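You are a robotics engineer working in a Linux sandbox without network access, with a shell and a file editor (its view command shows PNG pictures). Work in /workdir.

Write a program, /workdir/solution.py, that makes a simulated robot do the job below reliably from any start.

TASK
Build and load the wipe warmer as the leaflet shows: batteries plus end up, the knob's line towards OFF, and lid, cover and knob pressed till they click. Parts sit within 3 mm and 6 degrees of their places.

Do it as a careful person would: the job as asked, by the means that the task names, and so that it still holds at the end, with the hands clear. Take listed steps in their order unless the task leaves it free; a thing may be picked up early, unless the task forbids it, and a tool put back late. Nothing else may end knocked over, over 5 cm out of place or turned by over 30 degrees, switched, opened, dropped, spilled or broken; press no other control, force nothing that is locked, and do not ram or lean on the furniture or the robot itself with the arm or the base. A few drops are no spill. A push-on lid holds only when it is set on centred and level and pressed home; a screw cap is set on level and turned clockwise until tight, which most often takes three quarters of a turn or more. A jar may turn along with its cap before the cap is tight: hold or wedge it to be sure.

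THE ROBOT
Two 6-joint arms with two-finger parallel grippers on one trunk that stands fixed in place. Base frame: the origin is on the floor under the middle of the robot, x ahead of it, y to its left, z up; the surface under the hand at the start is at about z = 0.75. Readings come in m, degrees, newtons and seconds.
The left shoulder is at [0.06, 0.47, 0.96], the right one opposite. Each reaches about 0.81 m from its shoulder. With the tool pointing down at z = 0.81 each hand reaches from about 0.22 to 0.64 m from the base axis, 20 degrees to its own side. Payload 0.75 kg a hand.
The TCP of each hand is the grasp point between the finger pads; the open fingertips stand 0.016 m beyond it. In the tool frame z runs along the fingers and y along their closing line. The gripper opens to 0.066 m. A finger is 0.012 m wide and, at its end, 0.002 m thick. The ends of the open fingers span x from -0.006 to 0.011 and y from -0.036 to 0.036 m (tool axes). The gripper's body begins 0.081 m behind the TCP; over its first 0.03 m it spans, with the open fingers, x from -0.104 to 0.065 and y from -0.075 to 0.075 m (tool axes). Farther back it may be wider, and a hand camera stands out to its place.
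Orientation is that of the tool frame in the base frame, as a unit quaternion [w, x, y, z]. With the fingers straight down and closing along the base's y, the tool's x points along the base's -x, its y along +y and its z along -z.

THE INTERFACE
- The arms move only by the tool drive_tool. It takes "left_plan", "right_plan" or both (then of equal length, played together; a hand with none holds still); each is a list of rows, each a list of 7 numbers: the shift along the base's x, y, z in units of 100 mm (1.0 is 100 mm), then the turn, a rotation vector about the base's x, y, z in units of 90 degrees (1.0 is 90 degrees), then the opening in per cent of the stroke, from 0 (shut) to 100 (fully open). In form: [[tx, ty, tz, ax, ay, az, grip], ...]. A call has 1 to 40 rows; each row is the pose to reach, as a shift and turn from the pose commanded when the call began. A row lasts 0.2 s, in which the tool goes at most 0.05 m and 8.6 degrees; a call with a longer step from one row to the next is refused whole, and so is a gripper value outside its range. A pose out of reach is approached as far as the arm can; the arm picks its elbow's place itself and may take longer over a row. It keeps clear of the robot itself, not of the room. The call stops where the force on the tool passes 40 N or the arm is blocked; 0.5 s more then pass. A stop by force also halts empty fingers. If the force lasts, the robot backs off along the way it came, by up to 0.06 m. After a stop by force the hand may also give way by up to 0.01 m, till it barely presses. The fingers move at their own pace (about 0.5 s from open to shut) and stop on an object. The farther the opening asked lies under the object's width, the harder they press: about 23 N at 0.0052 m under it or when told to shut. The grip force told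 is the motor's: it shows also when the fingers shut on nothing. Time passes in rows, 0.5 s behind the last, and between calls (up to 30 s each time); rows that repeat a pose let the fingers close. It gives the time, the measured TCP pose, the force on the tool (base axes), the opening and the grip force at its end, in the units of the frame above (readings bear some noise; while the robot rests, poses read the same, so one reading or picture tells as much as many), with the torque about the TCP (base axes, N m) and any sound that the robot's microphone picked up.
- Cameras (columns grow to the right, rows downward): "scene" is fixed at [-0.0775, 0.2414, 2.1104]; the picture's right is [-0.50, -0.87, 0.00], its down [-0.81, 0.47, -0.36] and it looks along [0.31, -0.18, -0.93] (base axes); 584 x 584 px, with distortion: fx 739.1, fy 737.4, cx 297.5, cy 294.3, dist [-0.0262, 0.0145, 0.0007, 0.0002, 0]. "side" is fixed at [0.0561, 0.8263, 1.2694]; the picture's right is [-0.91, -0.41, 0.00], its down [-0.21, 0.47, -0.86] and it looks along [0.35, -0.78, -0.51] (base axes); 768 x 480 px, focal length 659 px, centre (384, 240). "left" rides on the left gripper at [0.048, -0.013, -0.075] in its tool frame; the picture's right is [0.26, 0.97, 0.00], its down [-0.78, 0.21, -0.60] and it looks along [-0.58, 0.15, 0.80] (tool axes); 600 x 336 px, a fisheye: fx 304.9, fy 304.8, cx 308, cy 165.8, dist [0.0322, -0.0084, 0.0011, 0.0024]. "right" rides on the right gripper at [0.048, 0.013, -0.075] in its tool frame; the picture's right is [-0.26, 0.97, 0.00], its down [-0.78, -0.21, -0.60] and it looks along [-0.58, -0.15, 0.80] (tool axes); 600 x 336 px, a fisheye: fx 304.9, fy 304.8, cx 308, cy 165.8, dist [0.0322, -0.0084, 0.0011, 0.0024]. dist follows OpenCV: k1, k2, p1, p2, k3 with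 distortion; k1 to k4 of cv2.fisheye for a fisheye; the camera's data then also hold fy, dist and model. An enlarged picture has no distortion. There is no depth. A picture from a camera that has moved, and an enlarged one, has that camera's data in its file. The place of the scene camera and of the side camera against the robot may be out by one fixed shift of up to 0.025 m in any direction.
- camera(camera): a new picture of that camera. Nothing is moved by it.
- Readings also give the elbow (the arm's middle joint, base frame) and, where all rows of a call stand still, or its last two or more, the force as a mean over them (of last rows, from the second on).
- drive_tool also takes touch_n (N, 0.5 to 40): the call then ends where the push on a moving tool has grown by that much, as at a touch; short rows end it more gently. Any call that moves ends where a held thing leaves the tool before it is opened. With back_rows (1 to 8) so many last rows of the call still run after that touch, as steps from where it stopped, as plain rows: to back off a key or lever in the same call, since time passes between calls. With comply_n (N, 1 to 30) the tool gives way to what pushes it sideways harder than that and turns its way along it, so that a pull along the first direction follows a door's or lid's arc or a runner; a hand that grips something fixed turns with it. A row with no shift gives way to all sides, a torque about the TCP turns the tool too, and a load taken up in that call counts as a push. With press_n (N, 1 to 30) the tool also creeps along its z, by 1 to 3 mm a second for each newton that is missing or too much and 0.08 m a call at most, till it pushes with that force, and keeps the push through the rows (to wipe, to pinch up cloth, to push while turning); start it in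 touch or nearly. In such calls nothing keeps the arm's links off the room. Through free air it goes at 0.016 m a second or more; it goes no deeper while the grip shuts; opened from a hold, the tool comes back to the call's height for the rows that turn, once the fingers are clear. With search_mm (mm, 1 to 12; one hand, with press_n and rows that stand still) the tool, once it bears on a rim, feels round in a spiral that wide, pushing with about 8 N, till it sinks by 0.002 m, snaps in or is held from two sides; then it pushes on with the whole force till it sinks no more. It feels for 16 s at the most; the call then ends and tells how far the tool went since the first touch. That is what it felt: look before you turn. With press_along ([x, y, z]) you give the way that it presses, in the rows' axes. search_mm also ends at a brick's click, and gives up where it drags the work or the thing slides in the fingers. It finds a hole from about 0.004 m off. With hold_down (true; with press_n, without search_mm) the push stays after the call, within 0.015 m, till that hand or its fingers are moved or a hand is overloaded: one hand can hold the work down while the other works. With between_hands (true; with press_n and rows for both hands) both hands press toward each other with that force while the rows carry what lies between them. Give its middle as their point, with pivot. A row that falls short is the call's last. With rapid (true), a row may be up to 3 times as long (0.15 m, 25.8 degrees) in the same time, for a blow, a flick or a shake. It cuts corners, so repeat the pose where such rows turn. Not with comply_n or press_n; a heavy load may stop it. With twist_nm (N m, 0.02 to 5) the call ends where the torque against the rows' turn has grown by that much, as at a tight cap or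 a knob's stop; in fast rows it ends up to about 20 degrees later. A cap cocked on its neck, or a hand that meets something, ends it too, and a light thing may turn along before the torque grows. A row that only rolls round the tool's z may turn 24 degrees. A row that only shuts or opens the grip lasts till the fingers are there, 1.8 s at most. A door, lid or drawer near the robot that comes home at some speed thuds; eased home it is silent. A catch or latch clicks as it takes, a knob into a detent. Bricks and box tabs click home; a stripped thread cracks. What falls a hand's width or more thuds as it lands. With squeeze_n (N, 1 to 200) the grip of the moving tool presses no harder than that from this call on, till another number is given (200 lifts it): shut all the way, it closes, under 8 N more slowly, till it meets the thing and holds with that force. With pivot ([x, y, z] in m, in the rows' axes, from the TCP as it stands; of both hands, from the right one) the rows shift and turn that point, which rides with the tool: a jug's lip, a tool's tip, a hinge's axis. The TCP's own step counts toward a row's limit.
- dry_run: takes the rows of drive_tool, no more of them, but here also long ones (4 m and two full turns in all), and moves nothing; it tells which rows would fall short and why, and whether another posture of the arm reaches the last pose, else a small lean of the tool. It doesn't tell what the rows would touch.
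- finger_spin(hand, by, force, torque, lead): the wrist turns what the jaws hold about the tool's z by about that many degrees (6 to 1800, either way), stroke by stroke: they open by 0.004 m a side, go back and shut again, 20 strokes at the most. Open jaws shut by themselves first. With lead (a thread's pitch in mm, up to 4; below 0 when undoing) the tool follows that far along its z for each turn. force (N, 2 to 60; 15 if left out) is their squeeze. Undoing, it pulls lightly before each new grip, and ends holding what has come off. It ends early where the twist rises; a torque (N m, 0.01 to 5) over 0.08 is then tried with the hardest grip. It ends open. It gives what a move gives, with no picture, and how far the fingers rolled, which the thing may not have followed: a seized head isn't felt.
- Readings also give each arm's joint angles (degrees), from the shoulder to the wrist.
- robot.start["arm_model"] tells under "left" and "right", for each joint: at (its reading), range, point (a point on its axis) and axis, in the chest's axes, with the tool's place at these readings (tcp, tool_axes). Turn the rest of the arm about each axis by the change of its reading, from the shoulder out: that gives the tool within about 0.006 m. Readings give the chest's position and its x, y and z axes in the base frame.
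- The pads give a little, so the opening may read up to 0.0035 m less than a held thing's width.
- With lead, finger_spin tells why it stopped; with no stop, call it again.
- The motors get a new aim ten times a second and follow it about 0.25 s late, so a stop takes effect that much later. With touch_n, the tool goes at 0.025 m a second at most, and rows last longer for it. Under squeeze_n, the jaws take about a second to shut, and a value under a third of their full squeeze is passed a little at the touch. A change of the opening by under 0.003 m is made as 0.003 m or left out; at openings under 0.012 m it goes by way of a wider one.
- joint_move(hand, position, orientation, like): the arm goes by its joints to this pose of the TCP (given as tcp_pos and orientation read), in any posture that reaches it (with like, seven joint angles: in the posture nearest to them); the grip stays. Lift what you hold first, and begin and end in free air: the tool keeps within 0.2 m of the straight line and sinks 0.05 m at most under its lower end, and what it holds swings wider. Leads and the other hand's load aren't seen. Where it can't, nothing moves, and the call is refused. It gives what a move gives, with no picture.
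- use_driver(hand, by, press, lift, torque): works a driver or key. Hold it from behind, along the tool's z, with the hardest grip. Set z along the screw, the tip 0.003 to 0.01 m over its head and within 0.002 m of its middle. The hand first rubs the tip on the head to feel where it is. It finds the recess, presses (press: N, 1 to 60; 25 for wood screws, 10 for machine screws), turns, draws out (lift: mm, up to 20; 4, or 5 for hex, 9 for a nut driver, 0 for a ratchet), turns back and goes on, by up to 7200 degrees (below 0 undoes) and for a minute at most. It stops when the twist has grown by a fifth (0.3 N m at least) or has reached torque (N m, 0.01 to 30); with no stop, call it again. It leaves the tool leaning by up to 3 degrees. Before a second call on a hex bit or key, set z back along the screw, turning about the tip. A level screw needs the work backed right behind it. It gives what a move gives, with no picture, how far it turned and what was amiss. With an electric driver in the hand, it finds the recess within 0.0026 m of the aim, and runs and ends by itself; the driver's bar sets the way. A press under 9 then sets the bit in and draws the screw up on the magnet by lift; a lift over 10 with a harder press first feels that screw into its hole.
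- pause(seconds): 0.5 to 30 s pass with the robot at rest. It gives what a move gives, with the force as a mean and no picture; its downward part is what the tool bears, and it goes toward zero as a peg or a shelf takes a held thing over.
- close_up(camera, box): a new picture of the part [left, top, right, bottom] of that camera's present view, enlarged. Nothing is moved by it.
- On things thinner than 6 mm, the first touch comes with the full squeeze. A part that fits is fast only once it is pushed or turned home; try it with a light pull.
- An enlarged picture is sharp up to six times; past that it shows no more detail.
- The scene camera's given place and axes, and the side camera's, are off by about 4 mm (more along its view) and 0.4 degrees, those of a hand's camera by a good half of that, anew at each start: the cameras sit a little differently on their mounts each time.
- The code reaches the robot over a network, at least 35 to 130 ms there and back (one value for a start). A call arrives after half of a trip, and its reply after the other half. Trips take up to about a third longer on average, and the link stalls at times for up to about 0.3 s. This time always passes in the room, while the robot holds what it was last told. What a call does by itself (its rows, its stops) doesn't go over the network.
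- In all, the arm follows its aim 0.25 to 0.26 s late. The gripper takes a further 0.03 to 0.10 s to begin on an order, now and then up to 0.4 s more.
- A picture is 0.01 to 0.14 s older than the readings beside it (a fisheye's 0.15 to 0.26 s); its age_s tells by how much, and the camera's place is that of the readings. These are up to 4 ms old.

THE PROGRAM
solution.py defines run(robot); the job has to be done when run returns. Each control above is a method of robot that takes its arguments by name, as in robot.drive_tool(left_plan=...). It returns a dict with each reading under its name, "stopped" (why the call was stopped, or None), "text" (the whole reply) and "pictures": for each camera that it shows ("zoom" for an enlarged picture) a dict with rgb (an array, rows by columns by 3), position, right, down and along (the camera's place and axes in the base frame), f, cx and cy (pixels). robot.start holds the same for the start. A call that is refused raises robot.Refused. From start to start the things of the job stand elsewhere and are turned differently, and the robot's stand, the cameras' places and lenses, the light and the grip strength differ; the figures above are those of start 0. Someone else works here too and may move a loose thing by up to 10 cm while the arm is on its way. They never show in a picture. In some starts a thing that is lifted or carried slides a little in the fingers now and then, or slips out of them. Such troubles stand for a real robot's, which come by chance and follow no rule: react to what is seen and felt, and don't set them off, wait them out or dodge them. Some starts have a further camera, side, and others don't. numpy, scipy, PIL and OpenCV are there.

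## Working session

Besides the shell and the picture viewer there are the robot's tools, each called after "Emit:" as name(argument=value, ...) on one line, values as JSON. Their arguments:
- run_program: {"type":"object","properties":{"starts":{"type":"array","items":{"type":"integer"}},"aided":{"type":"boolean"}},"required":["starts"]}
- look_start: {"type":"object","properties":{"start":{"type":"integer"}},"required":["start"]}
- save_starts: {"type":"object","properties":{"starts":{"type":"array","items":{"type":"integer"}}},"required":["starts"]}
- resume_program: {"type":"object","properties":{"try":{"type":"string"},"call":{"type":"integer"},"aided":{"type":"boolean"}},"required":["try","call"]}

Start 0 reads:
t: 0.0
left_tcp_pos: [0.3324, 0.1182, 0.9828]
left_orientation: [-0.008, 0.002, 1.0, 0.01]
left_wrist_force: [0.5, 0.5, -0.8]
left_wrist_torque: [-0.01, 0.02, 0.01]
left_grip_width: 0.066
left_finger_force: 0.0
left_joint angles: [52.2, 18.7, 0.0, 79.4, 0.1, 83.3, 52.0]
left_elbow: [0.1542, 0.3489, 1.225]
right_tcp_pos: [0.2974, -0.1918, 1.0893]
right_orientation: [-0.007, -0.001, 1.0, -0.01]
right_wrist_force: [0.9, -0.6, 0.4]
right_wrist_torque: [0.03, -0.02, 0.05]
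right_grip_width: 0.066
right_finger_force: 0.1
right_joint angles: [49.6, 2.4, 0.0, 81.5, -0.1, 97.4, 49.4]
right_elbow: [0.1069, -0.415, 1.257]
chest position: [-0.0, 0.0001, 0.9599]
chest axes: [[1.0, -0.0001, 0.0], [0.0001, 1.0, 0.0], [0.0, 0.0, 1.0]]
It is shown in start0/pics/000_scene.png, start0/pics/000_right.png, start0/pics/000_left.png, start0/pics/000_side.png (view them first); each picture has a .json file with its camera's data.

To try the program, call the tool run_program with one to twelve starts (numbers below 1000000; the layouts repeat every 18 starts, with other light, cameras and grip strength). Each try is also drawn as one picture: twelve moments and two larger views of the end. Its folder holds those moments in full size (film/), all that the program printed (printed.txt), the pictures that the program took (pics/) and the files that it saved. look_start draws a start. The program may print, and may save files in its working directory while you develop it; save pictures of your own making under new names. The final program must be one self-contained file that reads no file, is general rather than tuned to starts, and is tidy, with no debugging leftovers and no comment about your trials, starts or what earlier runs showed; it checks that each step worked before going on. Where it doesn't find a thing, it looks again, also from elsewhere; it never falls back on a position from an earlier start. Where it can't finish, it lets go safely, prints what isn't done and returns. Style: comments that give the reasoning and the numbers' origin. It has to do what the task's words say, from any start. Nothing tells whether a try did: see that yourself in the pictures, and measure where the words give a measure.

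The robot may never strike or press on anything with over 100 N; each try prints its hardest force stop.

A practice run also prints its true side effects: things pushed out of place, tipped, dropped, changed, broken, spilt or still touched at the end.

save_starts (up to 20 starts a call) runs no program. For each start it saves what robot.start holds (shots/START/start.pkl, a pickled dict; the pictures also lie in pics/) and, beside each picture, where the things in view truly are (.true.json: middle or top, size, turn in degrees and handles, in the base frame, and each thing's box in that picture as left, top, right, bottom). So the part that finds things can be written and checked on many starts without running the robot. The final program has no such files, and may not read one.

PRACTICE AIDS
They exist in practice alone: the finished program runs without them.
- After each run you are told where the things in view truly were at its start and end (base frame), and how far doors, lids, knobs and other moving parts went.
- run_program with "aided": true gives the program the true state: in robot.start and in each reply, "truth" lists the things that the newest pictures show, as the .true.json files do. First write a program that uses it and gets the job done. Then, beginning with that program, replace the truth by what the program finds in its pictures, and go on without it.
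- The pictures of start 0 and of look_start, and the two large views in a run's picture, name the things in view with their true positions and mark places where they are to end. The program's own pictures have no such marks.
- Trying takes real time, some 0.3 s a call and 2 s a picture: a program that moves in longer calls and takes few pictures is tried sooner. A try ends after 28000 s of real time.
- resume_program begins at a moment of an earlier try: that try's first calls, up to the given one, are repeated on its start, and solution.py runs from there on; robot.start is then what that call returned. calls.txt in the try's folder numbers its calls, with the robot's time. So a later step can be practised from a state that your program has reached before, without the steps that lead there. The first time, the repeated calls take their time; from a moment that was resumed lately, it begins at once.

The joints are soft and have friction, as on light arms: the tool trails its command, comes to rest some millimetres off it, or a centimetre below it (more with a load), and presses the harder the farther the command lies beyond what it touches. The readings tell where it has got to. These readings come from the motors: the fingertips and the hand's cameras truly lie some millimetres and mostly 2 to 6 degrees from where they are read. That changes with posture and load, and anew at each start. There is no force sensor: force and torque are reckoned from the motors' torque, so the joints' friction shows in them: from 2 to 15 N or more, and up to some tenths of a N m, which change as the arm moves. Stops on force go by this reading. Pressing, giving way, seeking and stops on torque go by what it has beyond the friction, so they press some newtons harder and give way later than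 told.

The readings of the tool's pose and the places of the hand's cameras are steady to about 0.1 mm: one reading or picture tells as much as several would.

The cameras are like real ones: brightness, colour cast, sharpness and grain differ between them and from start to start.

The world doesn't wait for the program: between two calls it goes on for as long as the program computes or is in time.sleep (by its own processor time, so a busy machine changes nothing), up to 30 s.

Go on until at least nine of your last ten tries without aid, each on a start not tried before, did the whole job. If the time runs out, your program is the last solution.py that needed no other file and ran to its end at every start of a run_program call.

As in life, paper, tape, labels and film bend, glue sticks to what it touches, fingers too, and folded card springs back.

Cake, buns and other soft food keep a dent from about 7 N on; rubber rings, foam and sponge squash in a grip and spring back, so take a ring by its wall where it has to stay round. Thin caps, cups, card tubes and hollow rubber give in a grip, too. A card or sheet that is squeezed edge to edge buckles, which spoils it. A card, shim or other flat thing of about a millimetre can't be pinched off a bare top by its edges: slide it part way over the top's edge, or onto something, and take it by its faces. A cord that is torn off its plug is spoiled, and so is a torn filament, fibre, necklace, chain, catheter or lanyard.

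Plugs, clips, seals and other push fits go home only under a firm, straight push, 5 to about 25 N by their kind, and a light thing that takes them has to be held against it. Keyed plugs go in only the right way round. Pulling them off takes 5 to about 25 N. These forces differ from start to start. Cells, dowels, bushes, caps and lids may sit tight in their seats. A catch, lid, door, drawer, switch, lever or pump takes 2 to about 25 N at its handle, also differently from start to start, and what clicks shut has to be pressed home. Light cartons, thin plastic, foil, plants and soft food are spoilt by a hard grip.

```bash
cd /workdir; ls -laR . | head -60; cat start0/pics/*.json; nproc; free -g; python3 -c "import cv2, numpy, scipy; print(cv2.__version__, numpy.__version__, scipy.__version__)"; pip list 2>/dev/null
```

```text
.:
total 16
drwxr-xr-x  4 agent agent 4096 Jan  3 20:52 .
drwxr-xr-x 22 root  root  4096 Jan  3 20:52 ..
drwxr-xr-x  2 agent agent 4096 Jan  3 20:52 pics
drwxr-xr-x  3 agent agent 4096 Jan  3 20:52 start0

./pics:
total 8
drwxr-xr-x 2 agent agent 4096 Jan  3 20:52 .
drwxr-xr-x 4 agent agent 4096 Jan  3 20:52 ..

./start0:
total 12
drwxr-xr-x 3 agent agent 4096 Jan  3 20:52 .
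drwxr-xr-x 4 agent agent 4096 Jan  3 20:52 ..
drwxr-xr-x 2 agent agent 4096 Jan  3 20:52 pics

./start0/pics:
total 1744
drwxr-xr-x 2 agent agent   4096 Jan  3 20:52 .
drwxr-xr-x 3 agent agent   4096 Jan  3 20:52 ..
-rw-r--r-- 1 agent agent    270 Jan  1  1970 000_left.json
-rw-r--r-- 1 agent agent 357873 Jan  1  1970 000_left.png
-rw-r--r-- 1 agent agent    276 Jan  1  1970 000_right.json
-rw-r--r-- 1 agent agent 260980 Jan  1  1970 000_right.png
-rw-r--r-- 1 agent agent    278 Jan  1  1970 000_scene.json
-rw-r--r-- 1 agent agent 525413 Jan  1  1970 000_scene.png
-rw-r--r-- 1 agent agent    199 Jan  1  1970 000_side.json
-rw-r--r-- 1 agent agent 609561 Jan  1  1970 000_side.png
{"position": [0.2839, 0.1046, 1.0589], "right": [-0.2511, 0.9677, 0.0228], "down": [0.7855, 0.19, 0.589], "along": [0.5656, 0.1658, -0.8078], "f": 304.9, "cx": 308.0, "cy": 165.8, "fy": 304.8, "dist": [0.0322, -0.0084, 0.0011, 0.0024], "model": "fisheye", "age_s": 0.21}{"position": [0.2504, -0.1774, 1.1661], "right": [0.2542, 0.9669, -0.0201], "down": [0.784, -0.1939, 0.5897], "along": [0.5663, -0.1656, -0.8074], "f": 304.9, "cx": 308.0, "cy": 165.8, "fy": 304.8, "dist": [0.0322, -0.0084, 0.0011, 0.0024], "model": "fisheye", "age_s": 0.255}{"position": [-0.0775, 0.2414, 2.1104], "right": [-0.4996, -0.8662, 0.0], "down": [-0.8074, 0.4657, -0.3621], "along": [0.3137, -0.1809, -0.9321], "f": 739.1, "cx": 297.5, "cy": 294.3, "fy": 737.4, "dist": [-0.0262, 0.0145, 0.0007, 0.0002, 0], "model": "radial", "age_s": 0.069}{"position": [0.0561, 0.8263, 1.2694], "right": [-0.9118, -0.4105, 0.0], "down": [-0.2103, 0.4672, -0.8588], "along": [0.3526, -0.7831, -0.5123], "f": 659.4, "cx": 384.0, "cy": 240.0, "age_s": 0.056}2
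               total        used        free      shared  buff/cache   available
Mem:               3           0           3           0           0           3
Swap:              0           0           0
4.12.0 2.3.5 1.16.1
```

View /workdir/start0/pics/000_scene.png

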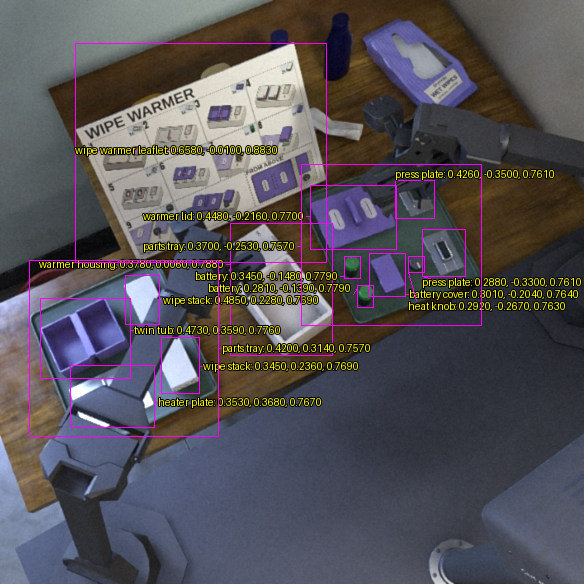

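View /workdir/start0/pics/000_right.png

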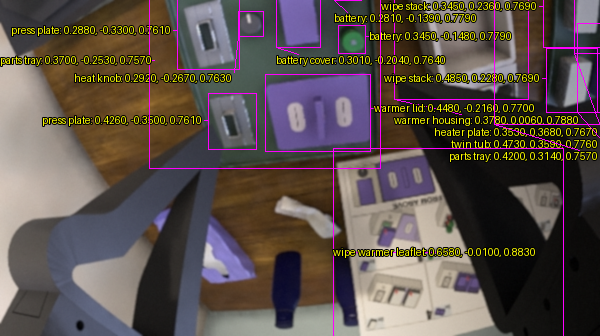

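View /workdir/start0/pics/000_left.png

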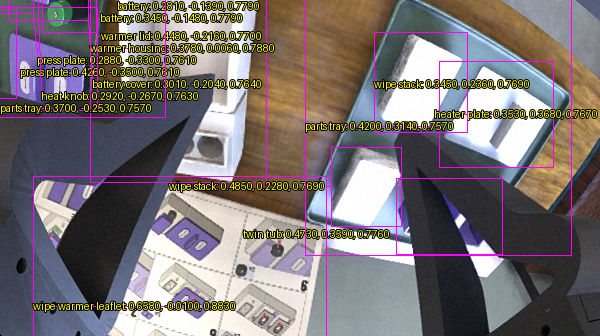

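View /workdir/start0/pics/000_side.png

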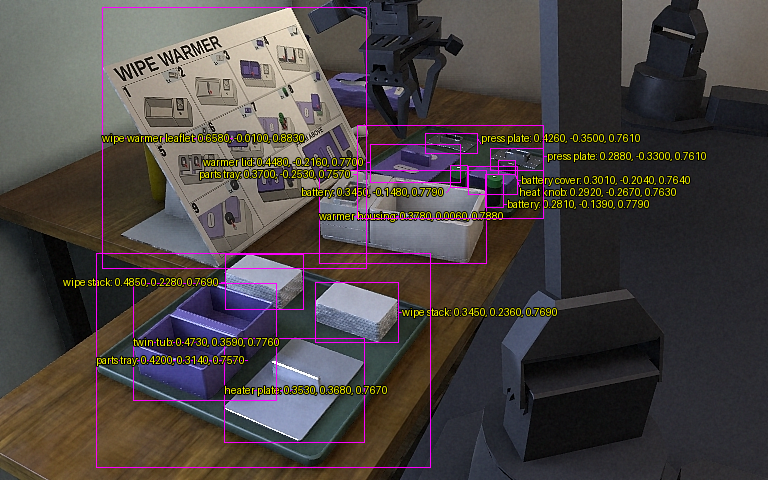

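Emit:
save_starts(starts=[0,1,2,3,4,5,6,7,8,9,10,11,12,13,14,15,16,17])

```text
shots/0: start.pkl, pics/000_scene.true.json, pics/000_right.true.json, pics/000_left.true.json, pics/000_side.true.json
shots/1: start.pkl, pics/000_scene.true.json, pics/000_right.true.json, pics/000_left.true.json, pics/000_side.true.json
shots/2: start.pkl, pics/000_scene.true.json, pics/000_right.true.json, pics/000_left.true.json, pics/000_side.true.json
shots/3: start.pkl, pics/000_scene.true.json, pics/000_right.true.json, pics/000_left.true.json, pics/000_side.true.json
shots/4: start.pkl, pics/000_scene.true.json, pics/000_right.true.json, pics/000_left.true.json, pics/000_side.true.json
shots/5: start.pkl, pics/000_scene.true.json, pics/000_right.true.json, pics/000_left.true.json, pics/000_side.true.json
shots/6: start.pkl, pics/000_scene.true.json, pics/000_right.true.json, pics/000_left.true.json, pics/000_side.true.json
shots/7: start.pkl, pics/000_scene.true.json, pics/000_right.true.json, pics/000_left.true.json, pics/000_side.true.json
shots/8: start.pkl, pics/000_scene.true.json, pics/000_right.true.json, pics/000_left.true.json, pics/000_side.true.json
shots/9: start.pkl, pics/000_scene.true.json, pics/000_right.true.json, pics/000_left.true.json, pics/000_side.true.json
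shots/10: start.pkl, pics/000_scene.true.json, pics/000_right.true.json, pics/000_left.true.json, pics/000_side.true.json
shots/11: start.pkl, pics/000_scene.true.json, pics/000_right.true.json, pics/000_left.true.json, pics/000_side.true.json
shots/12: start.pkl, pics/000_scene.true.json, pics/000_right.true.json, pics/000_left.true.json, pics/000_side.true.json
shots/13: start.pkl, pics/000_scene.true.json, pics/000_right.true.json, pics/000_left.true.json, pics/000_side.true.json
shots/14: start.pkl, pics/000_scene.true.json, pics/000_right.true.json, pics/000_left.true.json, pics/000_side.true.json
shots/15: start.pkl, pics/000_scene.true.json, pics/000_right.true.json, pics/000_left.true.json, pics/000_side.true.json
shots/16: start.pkl, pics/000_scene.true.json, pics/000_right.true.json, pics/000_left.true.json, pics/000_side.true.json
shots/17: start.pkl, pics/000_scene.true.json, pics/000_right.true.json, pics/000_left.true.json, pics/000_side.true.json
```

```bash
cd /workdir; cat > solution.py <<'EOF'
def run(robot):
    print(robot.start.keys())
    print(robot.start['arm_model'])
    print(robot.start.get('text'))
    for cam, box in [('scene',[70,40,330,300]),('scene',[80,90,200,210]),('scene',[190,50,320,180]),('scene',[100,160,220,280]),('scene',[200,110,320,230]),('side',[100,0,370,270]),('side',[310,140,500,270]),('scene',[220,220,350,360]),('scene',[300,160,480,330])]:
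        r = robot.close_up(camera=cam, box=box)
        print(r['text'])
        print({k:(v if k!='rgb' else v.shape) for k,v in r['pictures']['zoom'].items()})
EOF
```

```text
(no output)
```

Emit:
run_program(starts=[0], aided=true)

```text
start 0: the program ran to its end; ended at 1 s after 9 calls; force stops 0; side effects: none; picture: runs/002_start0/film.png
truly, at the start (base frame, m): warmer housing middle [0.378, 0.006, 0.788], turned 6.0 degrees; heater plate middle [0.353, 0.368, 0.767], turned -93.0 degrees; twin tub middle [0.473, 0.359, 0.776], turned 89.0 degrees; wipe stack middle [0.345, 0.236, 0.769], turned -93.0 degrees; press plate middle [0.288, -0.33, 0.761], turned -98.0 degrees; wipe stack middle [0.485, 0.228, 0.769], turned -93.0 degrees; press plate middle [0.426, -0.35, 0.761], turned -98.0 degrees; battery middle [0.281, -0.139, 0.779], turned -98.0 degrees; battery middle [0.345, -0.148, 0.779], turned -98.0 degrees; warmer lid middle [0.448, -0.216, 0.77], turned -98.0 degrees; battery cover middle [0.301, -0.204, 0.764], turned -98.0 degrees; heat knob middle [0.292, -0.267, 0.763], turned -98.0 degrees; parts tray middle [0.42, 0.314, 0.757], turned -93.0 degrees; parts tray middle [0.37, -0.253, 0.757], turned -98.0 degrees; wipe warmer leaflet middle [0.658, -0.01, 0.883], turned -94.0 degrees
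truly, at the end (base frame, m): warmer housing middle [0.378, 0.006, 0.788], turned 6.0 degrees; heater plate middle [0.353, 0.368, 0.767], turned -93.0 degrees; twin tub middle [0.473, 0.359, 0.776], turned 89.0 degrees; wipe stack middle [0.345, 0.236, 0.769], turned -93.0 degrees; press plate middle [0.288, -0.33, 0.761], turned -98.0 degrees; wipe stack middle [0.485, 0.228, 0.769], turned -93.0 degrees; press plate middle [0.426, -0.35, 0.761], turned -98.0 degrees; battery middle [0.281, -0.139, 0.779], turned -98.0 degrees; battery middle [0.345, -0.148, 0.779], turned -98.0 degrees; warmer lid middle [0.448, -0.216, 0.77], turned -98.0 degrees; battery cover middle [0.301, -0.204, 0.764], turned -98.0 degrees; heat knob middle [0.292, -0.267, 0.763], turned -98.0 degrees; parts tray middle [0.42, 0.314, 0.757], turned -93.0 degrees; parts tray middle [0.37, -0.253, 0.757], turned -98.0 degrees; wipe warmer leaflet middle [0.658, -0.01, 0.883], turned -94.0 degrees
510.4, 'cy': 571.1, 'age_s': 0.082, 'rgb': (584, 584, 3)}
4.82 times; it has an f, cx and cy of its own
{'position': array([-0.0775,  0.2414,  2.1104]), 'right': array([-0.4996, -0.8662,  0.    ]), 'down': array([-0.8074,  0.4657, -0.3621]), 'along': array([ 0.3137, -0.1809, -0.9321]), 'f': 3561.8, 'cx': 1053.6, 'cy': 991.6, 'age_s': 0.095, 'rgb': (584, 584, 3)}
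4.45 times; it has an f, cx and cy of its own
{'position': array([-0.0775,  0.2414,  2.1104]), 'right': array([-0.4996, -0.8662,  0.    ]), 'down': array([-0.8074,  0.4657, -0.3621]), 'along': array([ 0.3137, -0.1809, -0.9321]), 'f': 3290.0, 'cx': 482.0, 'cy': 1094.2, 'age_s': 0.051, 'rgb': (584, 584, 3)}
4.84 times; it has an f, cx and cy of its own
{'position': array([-0.0775,  0.2414,  2.1104]), 'right': array([-0.4996, -0.8662,  0.    ]), 'down': array([-0.8074,  0.4657, -0.3621]), 'along': array([ 0.3137, -0.1809, -0.9321]), 'f': 3574.1, 'cx': 958.4, 'cy': 653.1, 'age_s': 0.064, 'rgb': (584, 584, 3)}
4.84 times; it has an f, cx and cy of its own
{'position': array([-0.0775,  0.2414,  2.1104]), 'right': array([-0.4996, -0.8662,  0.    ]), 'down': array([-0.8074,  0.4657, -0.3621]), 'along': array([ 0.3137, -0.1809, -0.9321]), 'f': 3574.1, 'cx': 473.8, 'cy': 895.7, 'age_s': 0.077, 'rgb': (584, 584, 3)}
1.78 times; it has an f, cx and cy of its own
{'position': array([0.0561, 0.8263, 1.2694]), 'right': array([-0.9118, -0.4105,  0.    ]), 'down': array([-0.2103,  0.4672, -0.8588]), 'along': array([ 0.3526, -0.7831, -0.5123]), 'f': 1172.3, 'cx': 648.9, 'cy': 426.7, 'age_s': 0.078, 'rgb': (480, 768, 3)}
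3.69 times; it has an f, cx and cy of its own
{'position': array([0.0561, 0.8263, 1.2694]), 'right': array([-0.9118, -0.4105,  0.    ]), 'down': array([-0.2103,  0.4672, -0.8588]), 'along': array([ 0.3526, -0.7831, -0.5123]), 'f': 2434.7, 'cx': 306.5, 'cy': 369.2, 'age_s': 0.092, 'rgb': (480, 768, 3)}
4.16 times; it has an f, cx and cy of its own
{'position': array([-0.0775,  0.2414,  2.1104]), 'right': array([-0.4996, -0.8662,  0.    ]), 'down': array([-0.8074,  0.4657, -0.3621]), 'along': array([ 0.3137, -0.1809, -0.9321]), 'f': 3074.7, 'cx': 343.9, 'cy': 309.8, 'age_s': 0.06, 'rgb': (584, 584, 3)}
3.24 times; it has an f, cx and cy of its own
{'position': array([-0.0775,  0.2414,  2.1104]), 'right': array([-0.4996, -0.8662,  0.    ]), 'down': array([-0.8074,  0.4657, -0.3621]), 'along': array([ 0.3137, -0.1809, -0.9321]), 'f': 2392.0, 'cx': -8.1, 'cy': 452.3, 'age_s': 0.063, 'rgb': (584, 584, 3)}
```

```bash
cd /workdir; ls -R runs | head -50; head -c 6000 runs/002_start0/printed.txt; cat shots/0/pics/000_scene.true.json
```

```text
runs:
002_start0

runs/002_start0:
calls.txt
film
film.png
pics
printed.txt
solution.py

runs/002_start0/film:
00_0s.png
01_0s.png
02_0s.png
03_0s.png
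04_0s.png
05_0s.png
06_1s.png
07_1s.png
08_1s.png
09_1s.png
10_1s.png
11_1s.png

runs/002_start0/pics:
000_left.json
000_left.png
000_right.json
000_right.png
000_scene.json
000_scene.png
000_side.json
000_side.png
001_zoom.json
001_zoom.png
002_zoom.json
002_zoom.png
003_zoom.json
003_zoom.png
004_zoom.json
004_zoom.png
005_zoom.json
005_zoom.png
006_zoom.json
006_zoom.png
007_zoom.json
007_zoom.png
008_zoom.json
008_zoom.png
dict_keys(['stopped', 'text', 't', 'left_tcp_pos', 'left_orientation', 'left_wrist_force', 'left_wrist_torque', 'left_grip_width', 'left_finger_force', 'left_joint angles', 'left_elbow', 'right_tcp_pos', 'right_orientation', 'right_wrist_force', 'right_wrist_torque', 'right_grip_width', 'right_finger_force', 'right_joint angles', 'right_elbow', 'chest position', 'chest axes', 'truth', 'pictures', 'arm_model'])
{'left': {'at': [52.24, 18.73, 0.0, 79.4, 0.06, 83.27, 51.97], 'range': [[-175.0, 175.0], [-104.0, 70.0], [0.0, 0.0], [2.0, 178.0], [-175.0, 175.0], [-105.0, 126.0], [-175.0, 175.0]], 'point': [[0.06, 0.47, -0.048], [0.06, 0.47, 0.0], [0.06, 0.47, 0.0], [0.1535, 0.3493, 0.265], [0.2747, 0.1927, 0.2367], [0.3354, 0.1145, 0.2226], [0.3337, 0.1164, 0.1179]], 'axis': [[0.0, 0.0, -1.0], [0.7906, 0.6123, 0.0], [0.0, 0.0, 0.0], [0.7906, 0.6123, 0.0], [-0.6062, 0.7827, 0.1414], [0.7905, 0.6124, -0.001], [0.0158, -0.0188, 0.9997]], 'slides': [False, False, False, False, False, False, False], 'tcp': [0.3323, 0.1182, 0.0229], 'tool_axes': [[-0.9999, 0.0038, 0.015], [0.0041, 0.9998, 0.0187], [-0.015, 0.0188, -0.9997]]}, 'right': {'at': [49.58, 2.38, 0.0, 81.52, -0.07, 97.44, 49.38], 'range': [[-175.0, 175.0], [-104.0, 70.0], [0.0, 0.0], [2.0, 178.0], [-175.0, 175.0], [-105.0, 126.0], [-175.0, 175.0]], 'point': [[0.06, -0.47, -0.0481], [0.06, -0.47, 0.0],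 [0.06, -0.47, 0.0], [0.1067, -0.4152, 0.2973], [0.2356, -0.2638, 0.3185], [0.3001, -0.1881, 0.3291], [0.2986, -0.1901, 0.2244]], 'axis': [[0.0, 0.0, 1.0], [-0.7613, 0.6484, 0.0], [0.0, 0.0, 0.0], [-0.7613, 0.6484, 0.0], [0.6447, 0.757, 0.1062], [-0.7612, 0.6485, -0.0013], [-0.0142, -0.0186, -0.9997]], 'slides': [False, False, False, False, False, False, False], 'tcp': [0.2973, -0.1918, 0.1294], 'tool_axes': [[-0.9999, -0.0024, 0.0135], [-0.0027, 0.9998, -0.0186], [-0.0134, -0.0186, -0.9997]]}}
t: 0.0
left_tcp_pos: [0.3324, 0.1182, 0.9828]
left_orientation: [-0.008, 0.002, 1.0, 0.01]
left_wrist_force: [0.5, 0.5, -0.8]
left_wrist_torque: [-0.01, 0.02, 0.01]
left_grip_width: 0.066
left_finger_force: 0.0
left_joint angles: [52.2, 18.7, 0.0, 79.4, 0.1, 83.3, 52.0]
left_elbow: [0.1542, 0.3489, 1.225]
right_tcp_pos: [0.2974, -0.1918, 1.0893]
right_orientation: [-0.007, -0.001, 1.0, -0.01]
right_wrist_force: [0.9, -0.6, 0.4]
right_wrist_torque: [0.03, -0.02, 0.05]
right_grip_width: 0.066
right_finger_force: 0.1
right_joint angles: [49.6, 2.4, 0.0, 81.5, -0.1, 97.4, 49.4]
right_elbow: [0.1069, -0.415, 1.257]
chest position: [-0.0, 0.0001, 0.9599]
chest axes: [[1.0, -0.0001, 0.0], [0.0001, 1.0, 0.0], [0.0, 0.0, 1.0]]
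2.23 times; it has an f, cx and cy of its own
{'position': array([-0.0775,  0.2414,  2.1104]), 'right': array([-0.4996, -0.8662,  0.    ]), 'down': array([-0.8074,  0.4657, -0.3621]), 'along': array([ 0.3137, -0.1809, -0.9321]), 'f': 1646.5, 'cx': 510.4, 'cy': 571.1, 'age_s': 0.082, 'rgb': (584, 584, 3)}
4.82 times; it has an f, cx and cy of its own
{'position': array([-0.0775,  0.2414,  2.1104]), 'right': array([-0.4996, -0.8662,  0.    ]), 'down': array([-0.8074,  0.4657, -0.3621]), 'along': array([ 0.3137, -0.1809, -0.9321]), 'f': 3561.8, 'cx': 1053.6, 'cy': 991.6, 'age_s': 0.095, 'rgb': (584, 584, 3)}
4.45 times; it has an f, cx and cy of its own
{'position': array([-0.0775,  0.2414,  2.1104]), 'right': array([-0.4996, -0.8662,  0.    ]), 'down': array([-0.8074,  0.4657, -0.3621]), 'along': array([ 0.3137, -0.1809, -0.9321]), 'f': 3290.0, 'cx': 482.0, 'cy': 1094.2, 'age_s': 0.051, 'rgb': (584, 584, 3)}
4.84 times; it has an f, cx and cy of its own
{'position': array([-0.0775,  0.2414,  2.1104]), 'right': array([-0.4996, -0.8662,  0.    ]), 'down': array([-0.8074,  0.4657, -0.3621]), 'along': array([ 0.3137, -0.1809, -0.9321]), 'f': 3574.1, 'cx': 958.4, 'cy': 653.1, 'age_s': 0.064, 'rgb': (584, 584, 3)}
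4.84 times; it has an f, cx and cy of its own
{'position': array([-0.0775,  0.2414,  2.1104]), 'right': array([-0.4996, -0.8662,  0.    ]), 'down': array([-0.8074,  0.4657, -0.3621]), 'along': array([ 0.3137, -0.1809, -0.9321]), 'f': 3574.1, 'cx': 473.8, 'cy': 895.7, 'age_s': 0.077, 'rgb': (584, 584, 3)}
1.78 times; it has an f, cx and cy of its own
{'position': array([0.0561, 0.8263, 1.2694]), 'right': array([-0.9118, -0.4105,  0.    ]), 'down': array([-0.2103,  0.4672, -0.8588]), 'along': array([ 0.3526, -0.7831, -0.5123]), 'f': 1172.3, 'cx': 648.9, 'cy': 426.7, 'age_s': 0.078, 'rgb': (480, 768, 3)}
3.69 times; it has an f, cx and cy of its own
{'position': array([0.0561, 0.8263, 1.2694]), 'right': array([-0.9118, -0.4105,  0.    ]), 'down': array([-0.2103,  0.4672, -0.8588]), 'along': array([ 0.3526, -0.7831, -0.5123]), 'f': 2434.7, 'cx': 306.5, 'cy': 369.2, 'age_s': 0.092, 'rgb': (480, 768, 3)}
4.16 times; it has an f, cx and cy of its own
{'position': array([-0.0775,  0.2414,  2.1104]), 'right': array([-0.4996, -0.8662,  0.    ]), 'down': array([-0.8074,  0.4657, -0.3621]), 'along': array([ 0.3137, -0.1809, -0.9321]), 'f': 3074.7, 'cx': 343.9, 'cy': 309.8, 'age_s': 0.06, 'rgb': (584, 584, 3)}
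3.24 times; it has an f, cx and cy of its own
{'position': array([-0.0775,  0.2414,  2.1104]), 'right': array([-0.4996, -0.8662,  0.    ]), 'down': array([-0.8074,  0.4657, -0.3621]), 'along': array([ 0.3137, -0.1809, -0.9321]), 'f': 2392.0, 'cx': -8.1, 'cy': 452.3, 'age_s': 0.063, 'rgb': (584, 584, 3)}
{"time_s": 0.0, "things": [{"name": "warmer housing", "centre": [0.378, 0.006, 0.788], "size": [0.226, 0.116, 0.076], "yaw": 6.0, "tilt": 0, "foot_top_z": [0.75, 0.826], "box": [230, 223, 332, 355]}, {"name": "heater plate", "centre": [0.353, 0.368, 0.767], "size": [0.131, 0.097, 0.026], "yaw": -93.0, "tilt": 0, "foot_top_z": [0.754, 0.78], "box": [70, 365, 154, 427]}, {"name": "twin tub", "centre": [0.473, 0.359, 0.776], "size": [0.131, 0.097, 0.044], "yaw": 89.0, "tilt": 0, "foot_top_z": [0.754, 0.798], "box": [40, 298, 130, 378]}, {"name": "wipe stack", "centre": [0.345, 0.236, 0.769], "size": [0.053, 0.089, 0.03], "yaw": -93.0, "tilt": 0, "foot_top_z": [0.754, 0.784], "box": [161, 337, 199, 393]}, {"name": "press plate", "centre": [0.288, -0.33, 0.761], "size": [0.053, 0.089, 0.015], "yaw": -98.0, "tilt": 0, "foot_top_z": [0.754, 0.769], "box": [422, 229, 465, 276]}, {"name": "wipe stack", "centre": [0.485, 0.228, 0.769], "size": [0.053, 0.089, 0.03], "yaw": -93.0, "tilt": 0, "foot_top_z": [0.754, 0.784], "box": [125, 275, 159, 324]}, {"name": "press plate", "centre": [0.426, -0.35, 0.761], "size": [0.053, 0.089, 0.015], "yaw": -98.0, "tilt": 0, "foot_top_z": [0.754, 0.769], "box": [395, 180, 434, 218]}, {"name": "battery", "centre": [0.281, -0.139, 0.779], "size": [0.026, 0.026, 0.05], "yaw": -98.0, "tilt": 0, "foot_top_z": [0.754, 0.804], "box": [357, 285, 373, 307]}, {"name": "battery", "centre": [0.345, -0.148, 0.779], "size": [0.026, 0.026, 0.05], "yaw": -98.0, "tilt":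 0, "foot_top_z": [0.754, 0.804], "box": [344, 256, 360, 278]}, {"name": "warmer lid", "centre": [0.448, -0.216, 0.77], "size": [0.146, 0.112, 0.032], "yaw": -98.0, "tilt": 0, "foot_top_z": [0.754, 0.786], "box": [310, 185, 396, 249]}, {"name": "battery cover", "centre": [0.301, -0.204, 0.764], "size": [0.043, 0.074, 0.02], "yaw": -98.0, "tilt": 0, "foot_top_z": [0.754, 0.774], "box": [369, 253, 405, 296]}, {"name": "heat knob", "centre": [0.292, -0.267, 0.763], "size": [0.028, 0.028, 0.018], "yaw": -98.0, "tilt": 0, "foot_top_z": [0.754, 0.772], "box": [408, 256, 424, 272]}, {"name": "parts tray", "centre": [0.42, 0.314, 0.757], "size": [0.27, 0.3, 0.014], "yaw": -93.0, "tilt": 0, "foot_top_z": [0.75, 0.764], "box": [29, 260, 218, 436]}, {"name": "parts tray", "centre": [0.37, -0.253, 0.757], "size": [0.27, 0.3, 0.014], "yaw": -98.0, "tilt": 0, "foot_top_z": [0.75, 0.764], "box": [301, 164, 481, 325]}, {"name": "wipe warmer leaflet", "centre": [0.658, -0.01, 0.883], "size": [0.42, 0.193, 0.265], "yaw": -94.0, "tilt": 0, "foot_top_z": [0.75, 1.015], "box": [75, 43, 326, 262]}]}
```

View /workdir/runs/002_start0/pics/001_zoom.png

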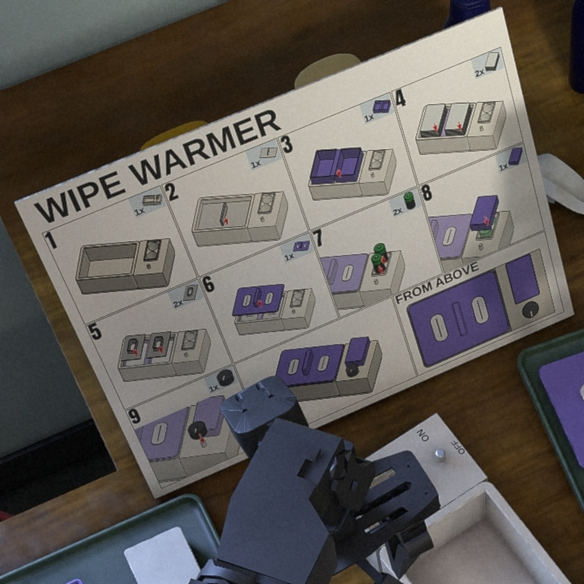

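```bash
cd /workdir; mkdir -p tmp; cat > mont.py <<'EOF'
import sys, cv2, numpy as np
def mont(files, out, cols=2, scale=1.0):
    ims=[cv2.imread(f) if isinstance(f,str) else f for f in files]
    ims=[cv2.resize(i,None,fx=scale,fy=scale,interpolation=cv2.INTER_AREA if scale<1 else cv2.INTER_CUBIC) for i in ims]
    h=max(i.shape[0] for i in ims); w=max(i.shape[1] for i in ims)
    rows=(len(ims)+cols-1)//cols
    M=np.zeros((rows*h,cols*w,3),np.uint8)
    for k,i in enumerate(ims):
        r,c=divmod(k,cols); M[r*h:r*h+i.shape[0],c*w:c*w+i.shape[1]]=i
    cv2.imwrite(out,M)
if __name__=='__main__':
    mont(sys.argv[4:],sys.argv[1],int(sys.argv[2]),float(sys.argv[3]))
EOF
P=runs/002_start0/pics; python3 mont.py tmp/a.png 2 1 $P/002_zoom.png $P/003_zoom.png $P/004_zoom.png $P/005_zoom.png;  python3 mont.py tmp/b.png 2 1 $P/006_zoom.png $P/007_zoom.png $P/008_zoom.png $P/009_zoom.png
```

```text
(no output)
```

View /workdir/tmp/a.png

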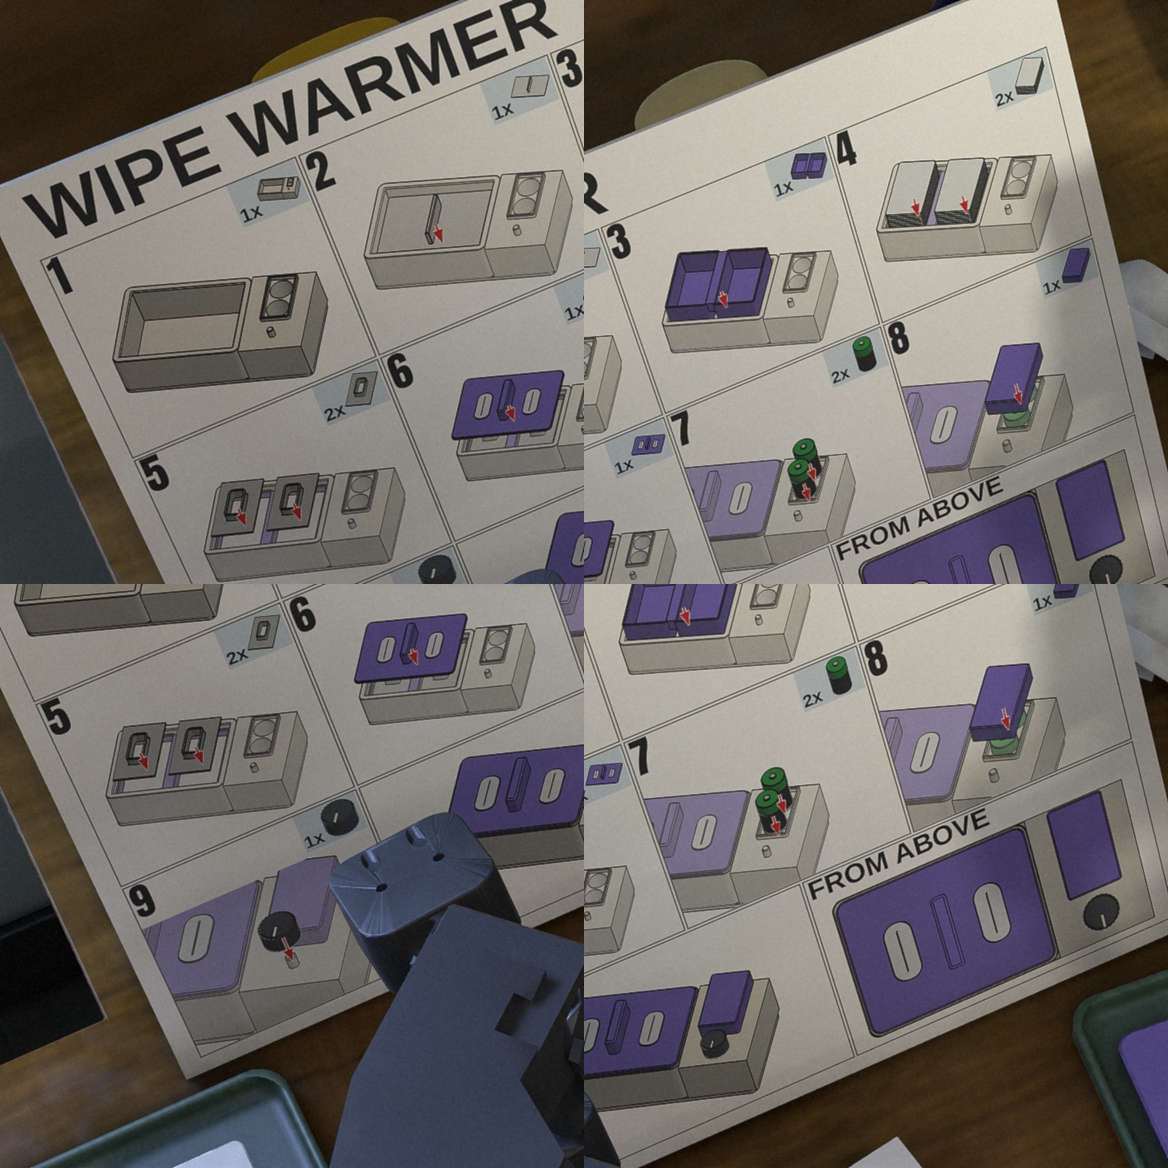

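View /workdir/tmp/b.png

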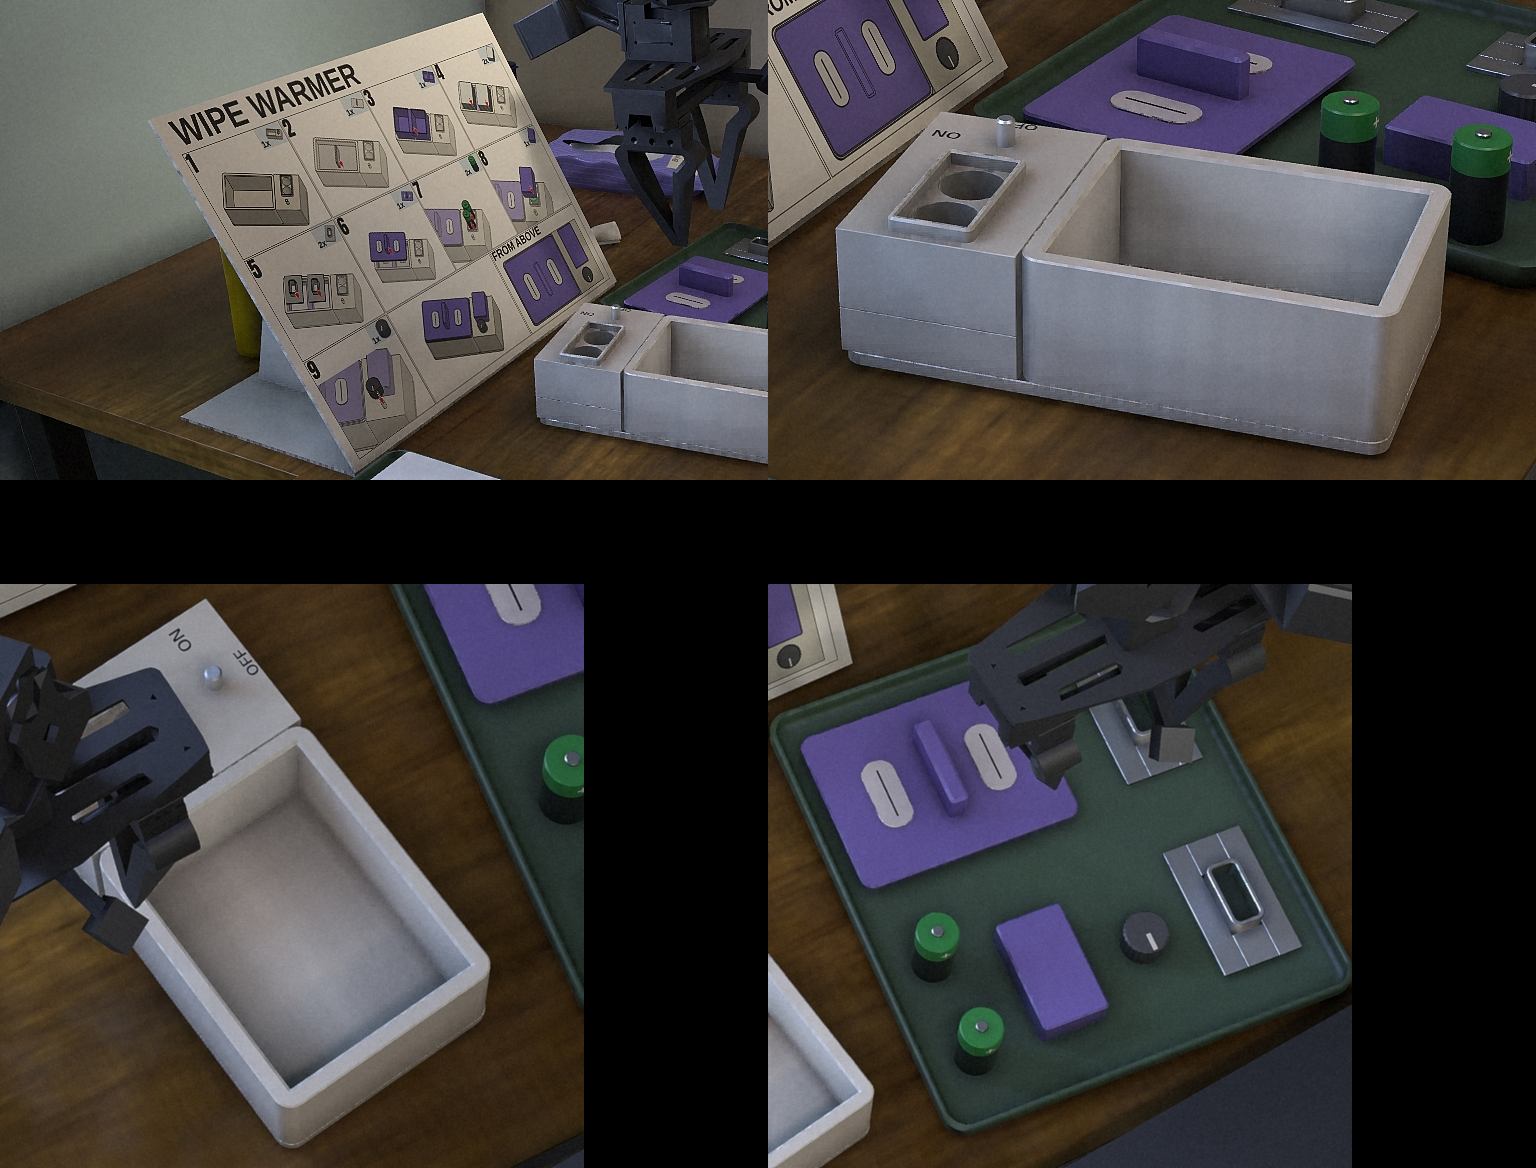

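```bash
cd /workdir; ls shots/1 shots/1/pics; python3 - <<'EOF'
import json,pickle
for s in range(18):
    d=json.load(open(f'shots/{s}/pics/000_scene.true.json'))
    st=pickle.load(open(f'shots/{s}/start.pkl','rb'))
    print('start',s, list(st['pictures'].keys()), st['left_tcp_pos'], st['right_tcp_pos'], st['pictures']['scene']['position'], st['pictures']['scene']['along'], st['pictures']['scene']['f'],st['pictures']['scene']['rgb'].shape, st['chest position'])
    print('   ', '; '.join(f"{t['name'].split()[-1][:6]} {t['centre'][0]:.2f},{t['centre'][1]:.2f},{t['yaw']:.0f}" for t in d['things']))
sz={}
for s in range(18):
    d=json.load(open(f'shots/{s}/pics/000_scene.true.json'))
    for t in d['things']:
        sz.setdefault(t['name'],set()).add((tuple(t['size']),tuple(t['foot_top_z']),t['tilt']))
for k,v in sz.items(): print(k,v)
EOF
python3 mont.py tmp/a.png 3 0.9 shots/{0,1,2,3,4,5,6,7,8}/pics/000_scene.png; python3 mont.py tmp/b.png 3 0.9 shots/{9,10,11,12,13,14,15,16,17}/pics/000_scene.png
```

```text
shots/1:
pics
start.pkl

shots/1/pics:
000_left.json
000_left.png
000_left.true.json
000_right.json
000_right.png
000_right.true.json
000_scene.json
000_scene.png
000_scene.true.json
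000_side.json
000_side.png
000_side.true.json
start 0 ['scene', 'right', 'left', 'side'] [0.3324, 0.1182, 0.9828] [0.2974, -0.1918, 1.0893] [-0.0775  0.2414  2.1104] [ 0.3137 -0.1809 -0.9321] 739.1 (584, 584, 3) [-0.0, 0.0001, 0.9599]
    housin 0.38,0.01,6; plate 0.35,0.37,-93; tub 0.47,0.36,89; stack 0.34,0.24,-93; plate 0.29,-0.33,-98; stack 0.48,0.23,-93; plate 0.43,-0.35,-98; batter 0.28,-0.14,-98; batter 0.34,-0.15,-98; lid 0.45,-0.22,-98; cover 0.30,-0.20,-98; knob 0.29,-0.27,-98; tray 0.42,0.31,-93; tray 0.37,-0.25,-98; leafle 0.66,-0.01,-94
start 1 ['scene', 'right', 'left', 'side'] [0.3348, 0.1142, 1.0457] [0.4006, -0.276, 1.0422] [0.4141 0.1132 2.2081] [-0.0731 -0.1022 -0.9921] 734.4 (584, 584, 3) [-0.0001, -0.0, 0.96]Traceback (most recent call last):
  File "<stdin>", line 6, in <module>
  File "<stdin>", line 6, in <genexpr>
KeyError: 'yaw'
```

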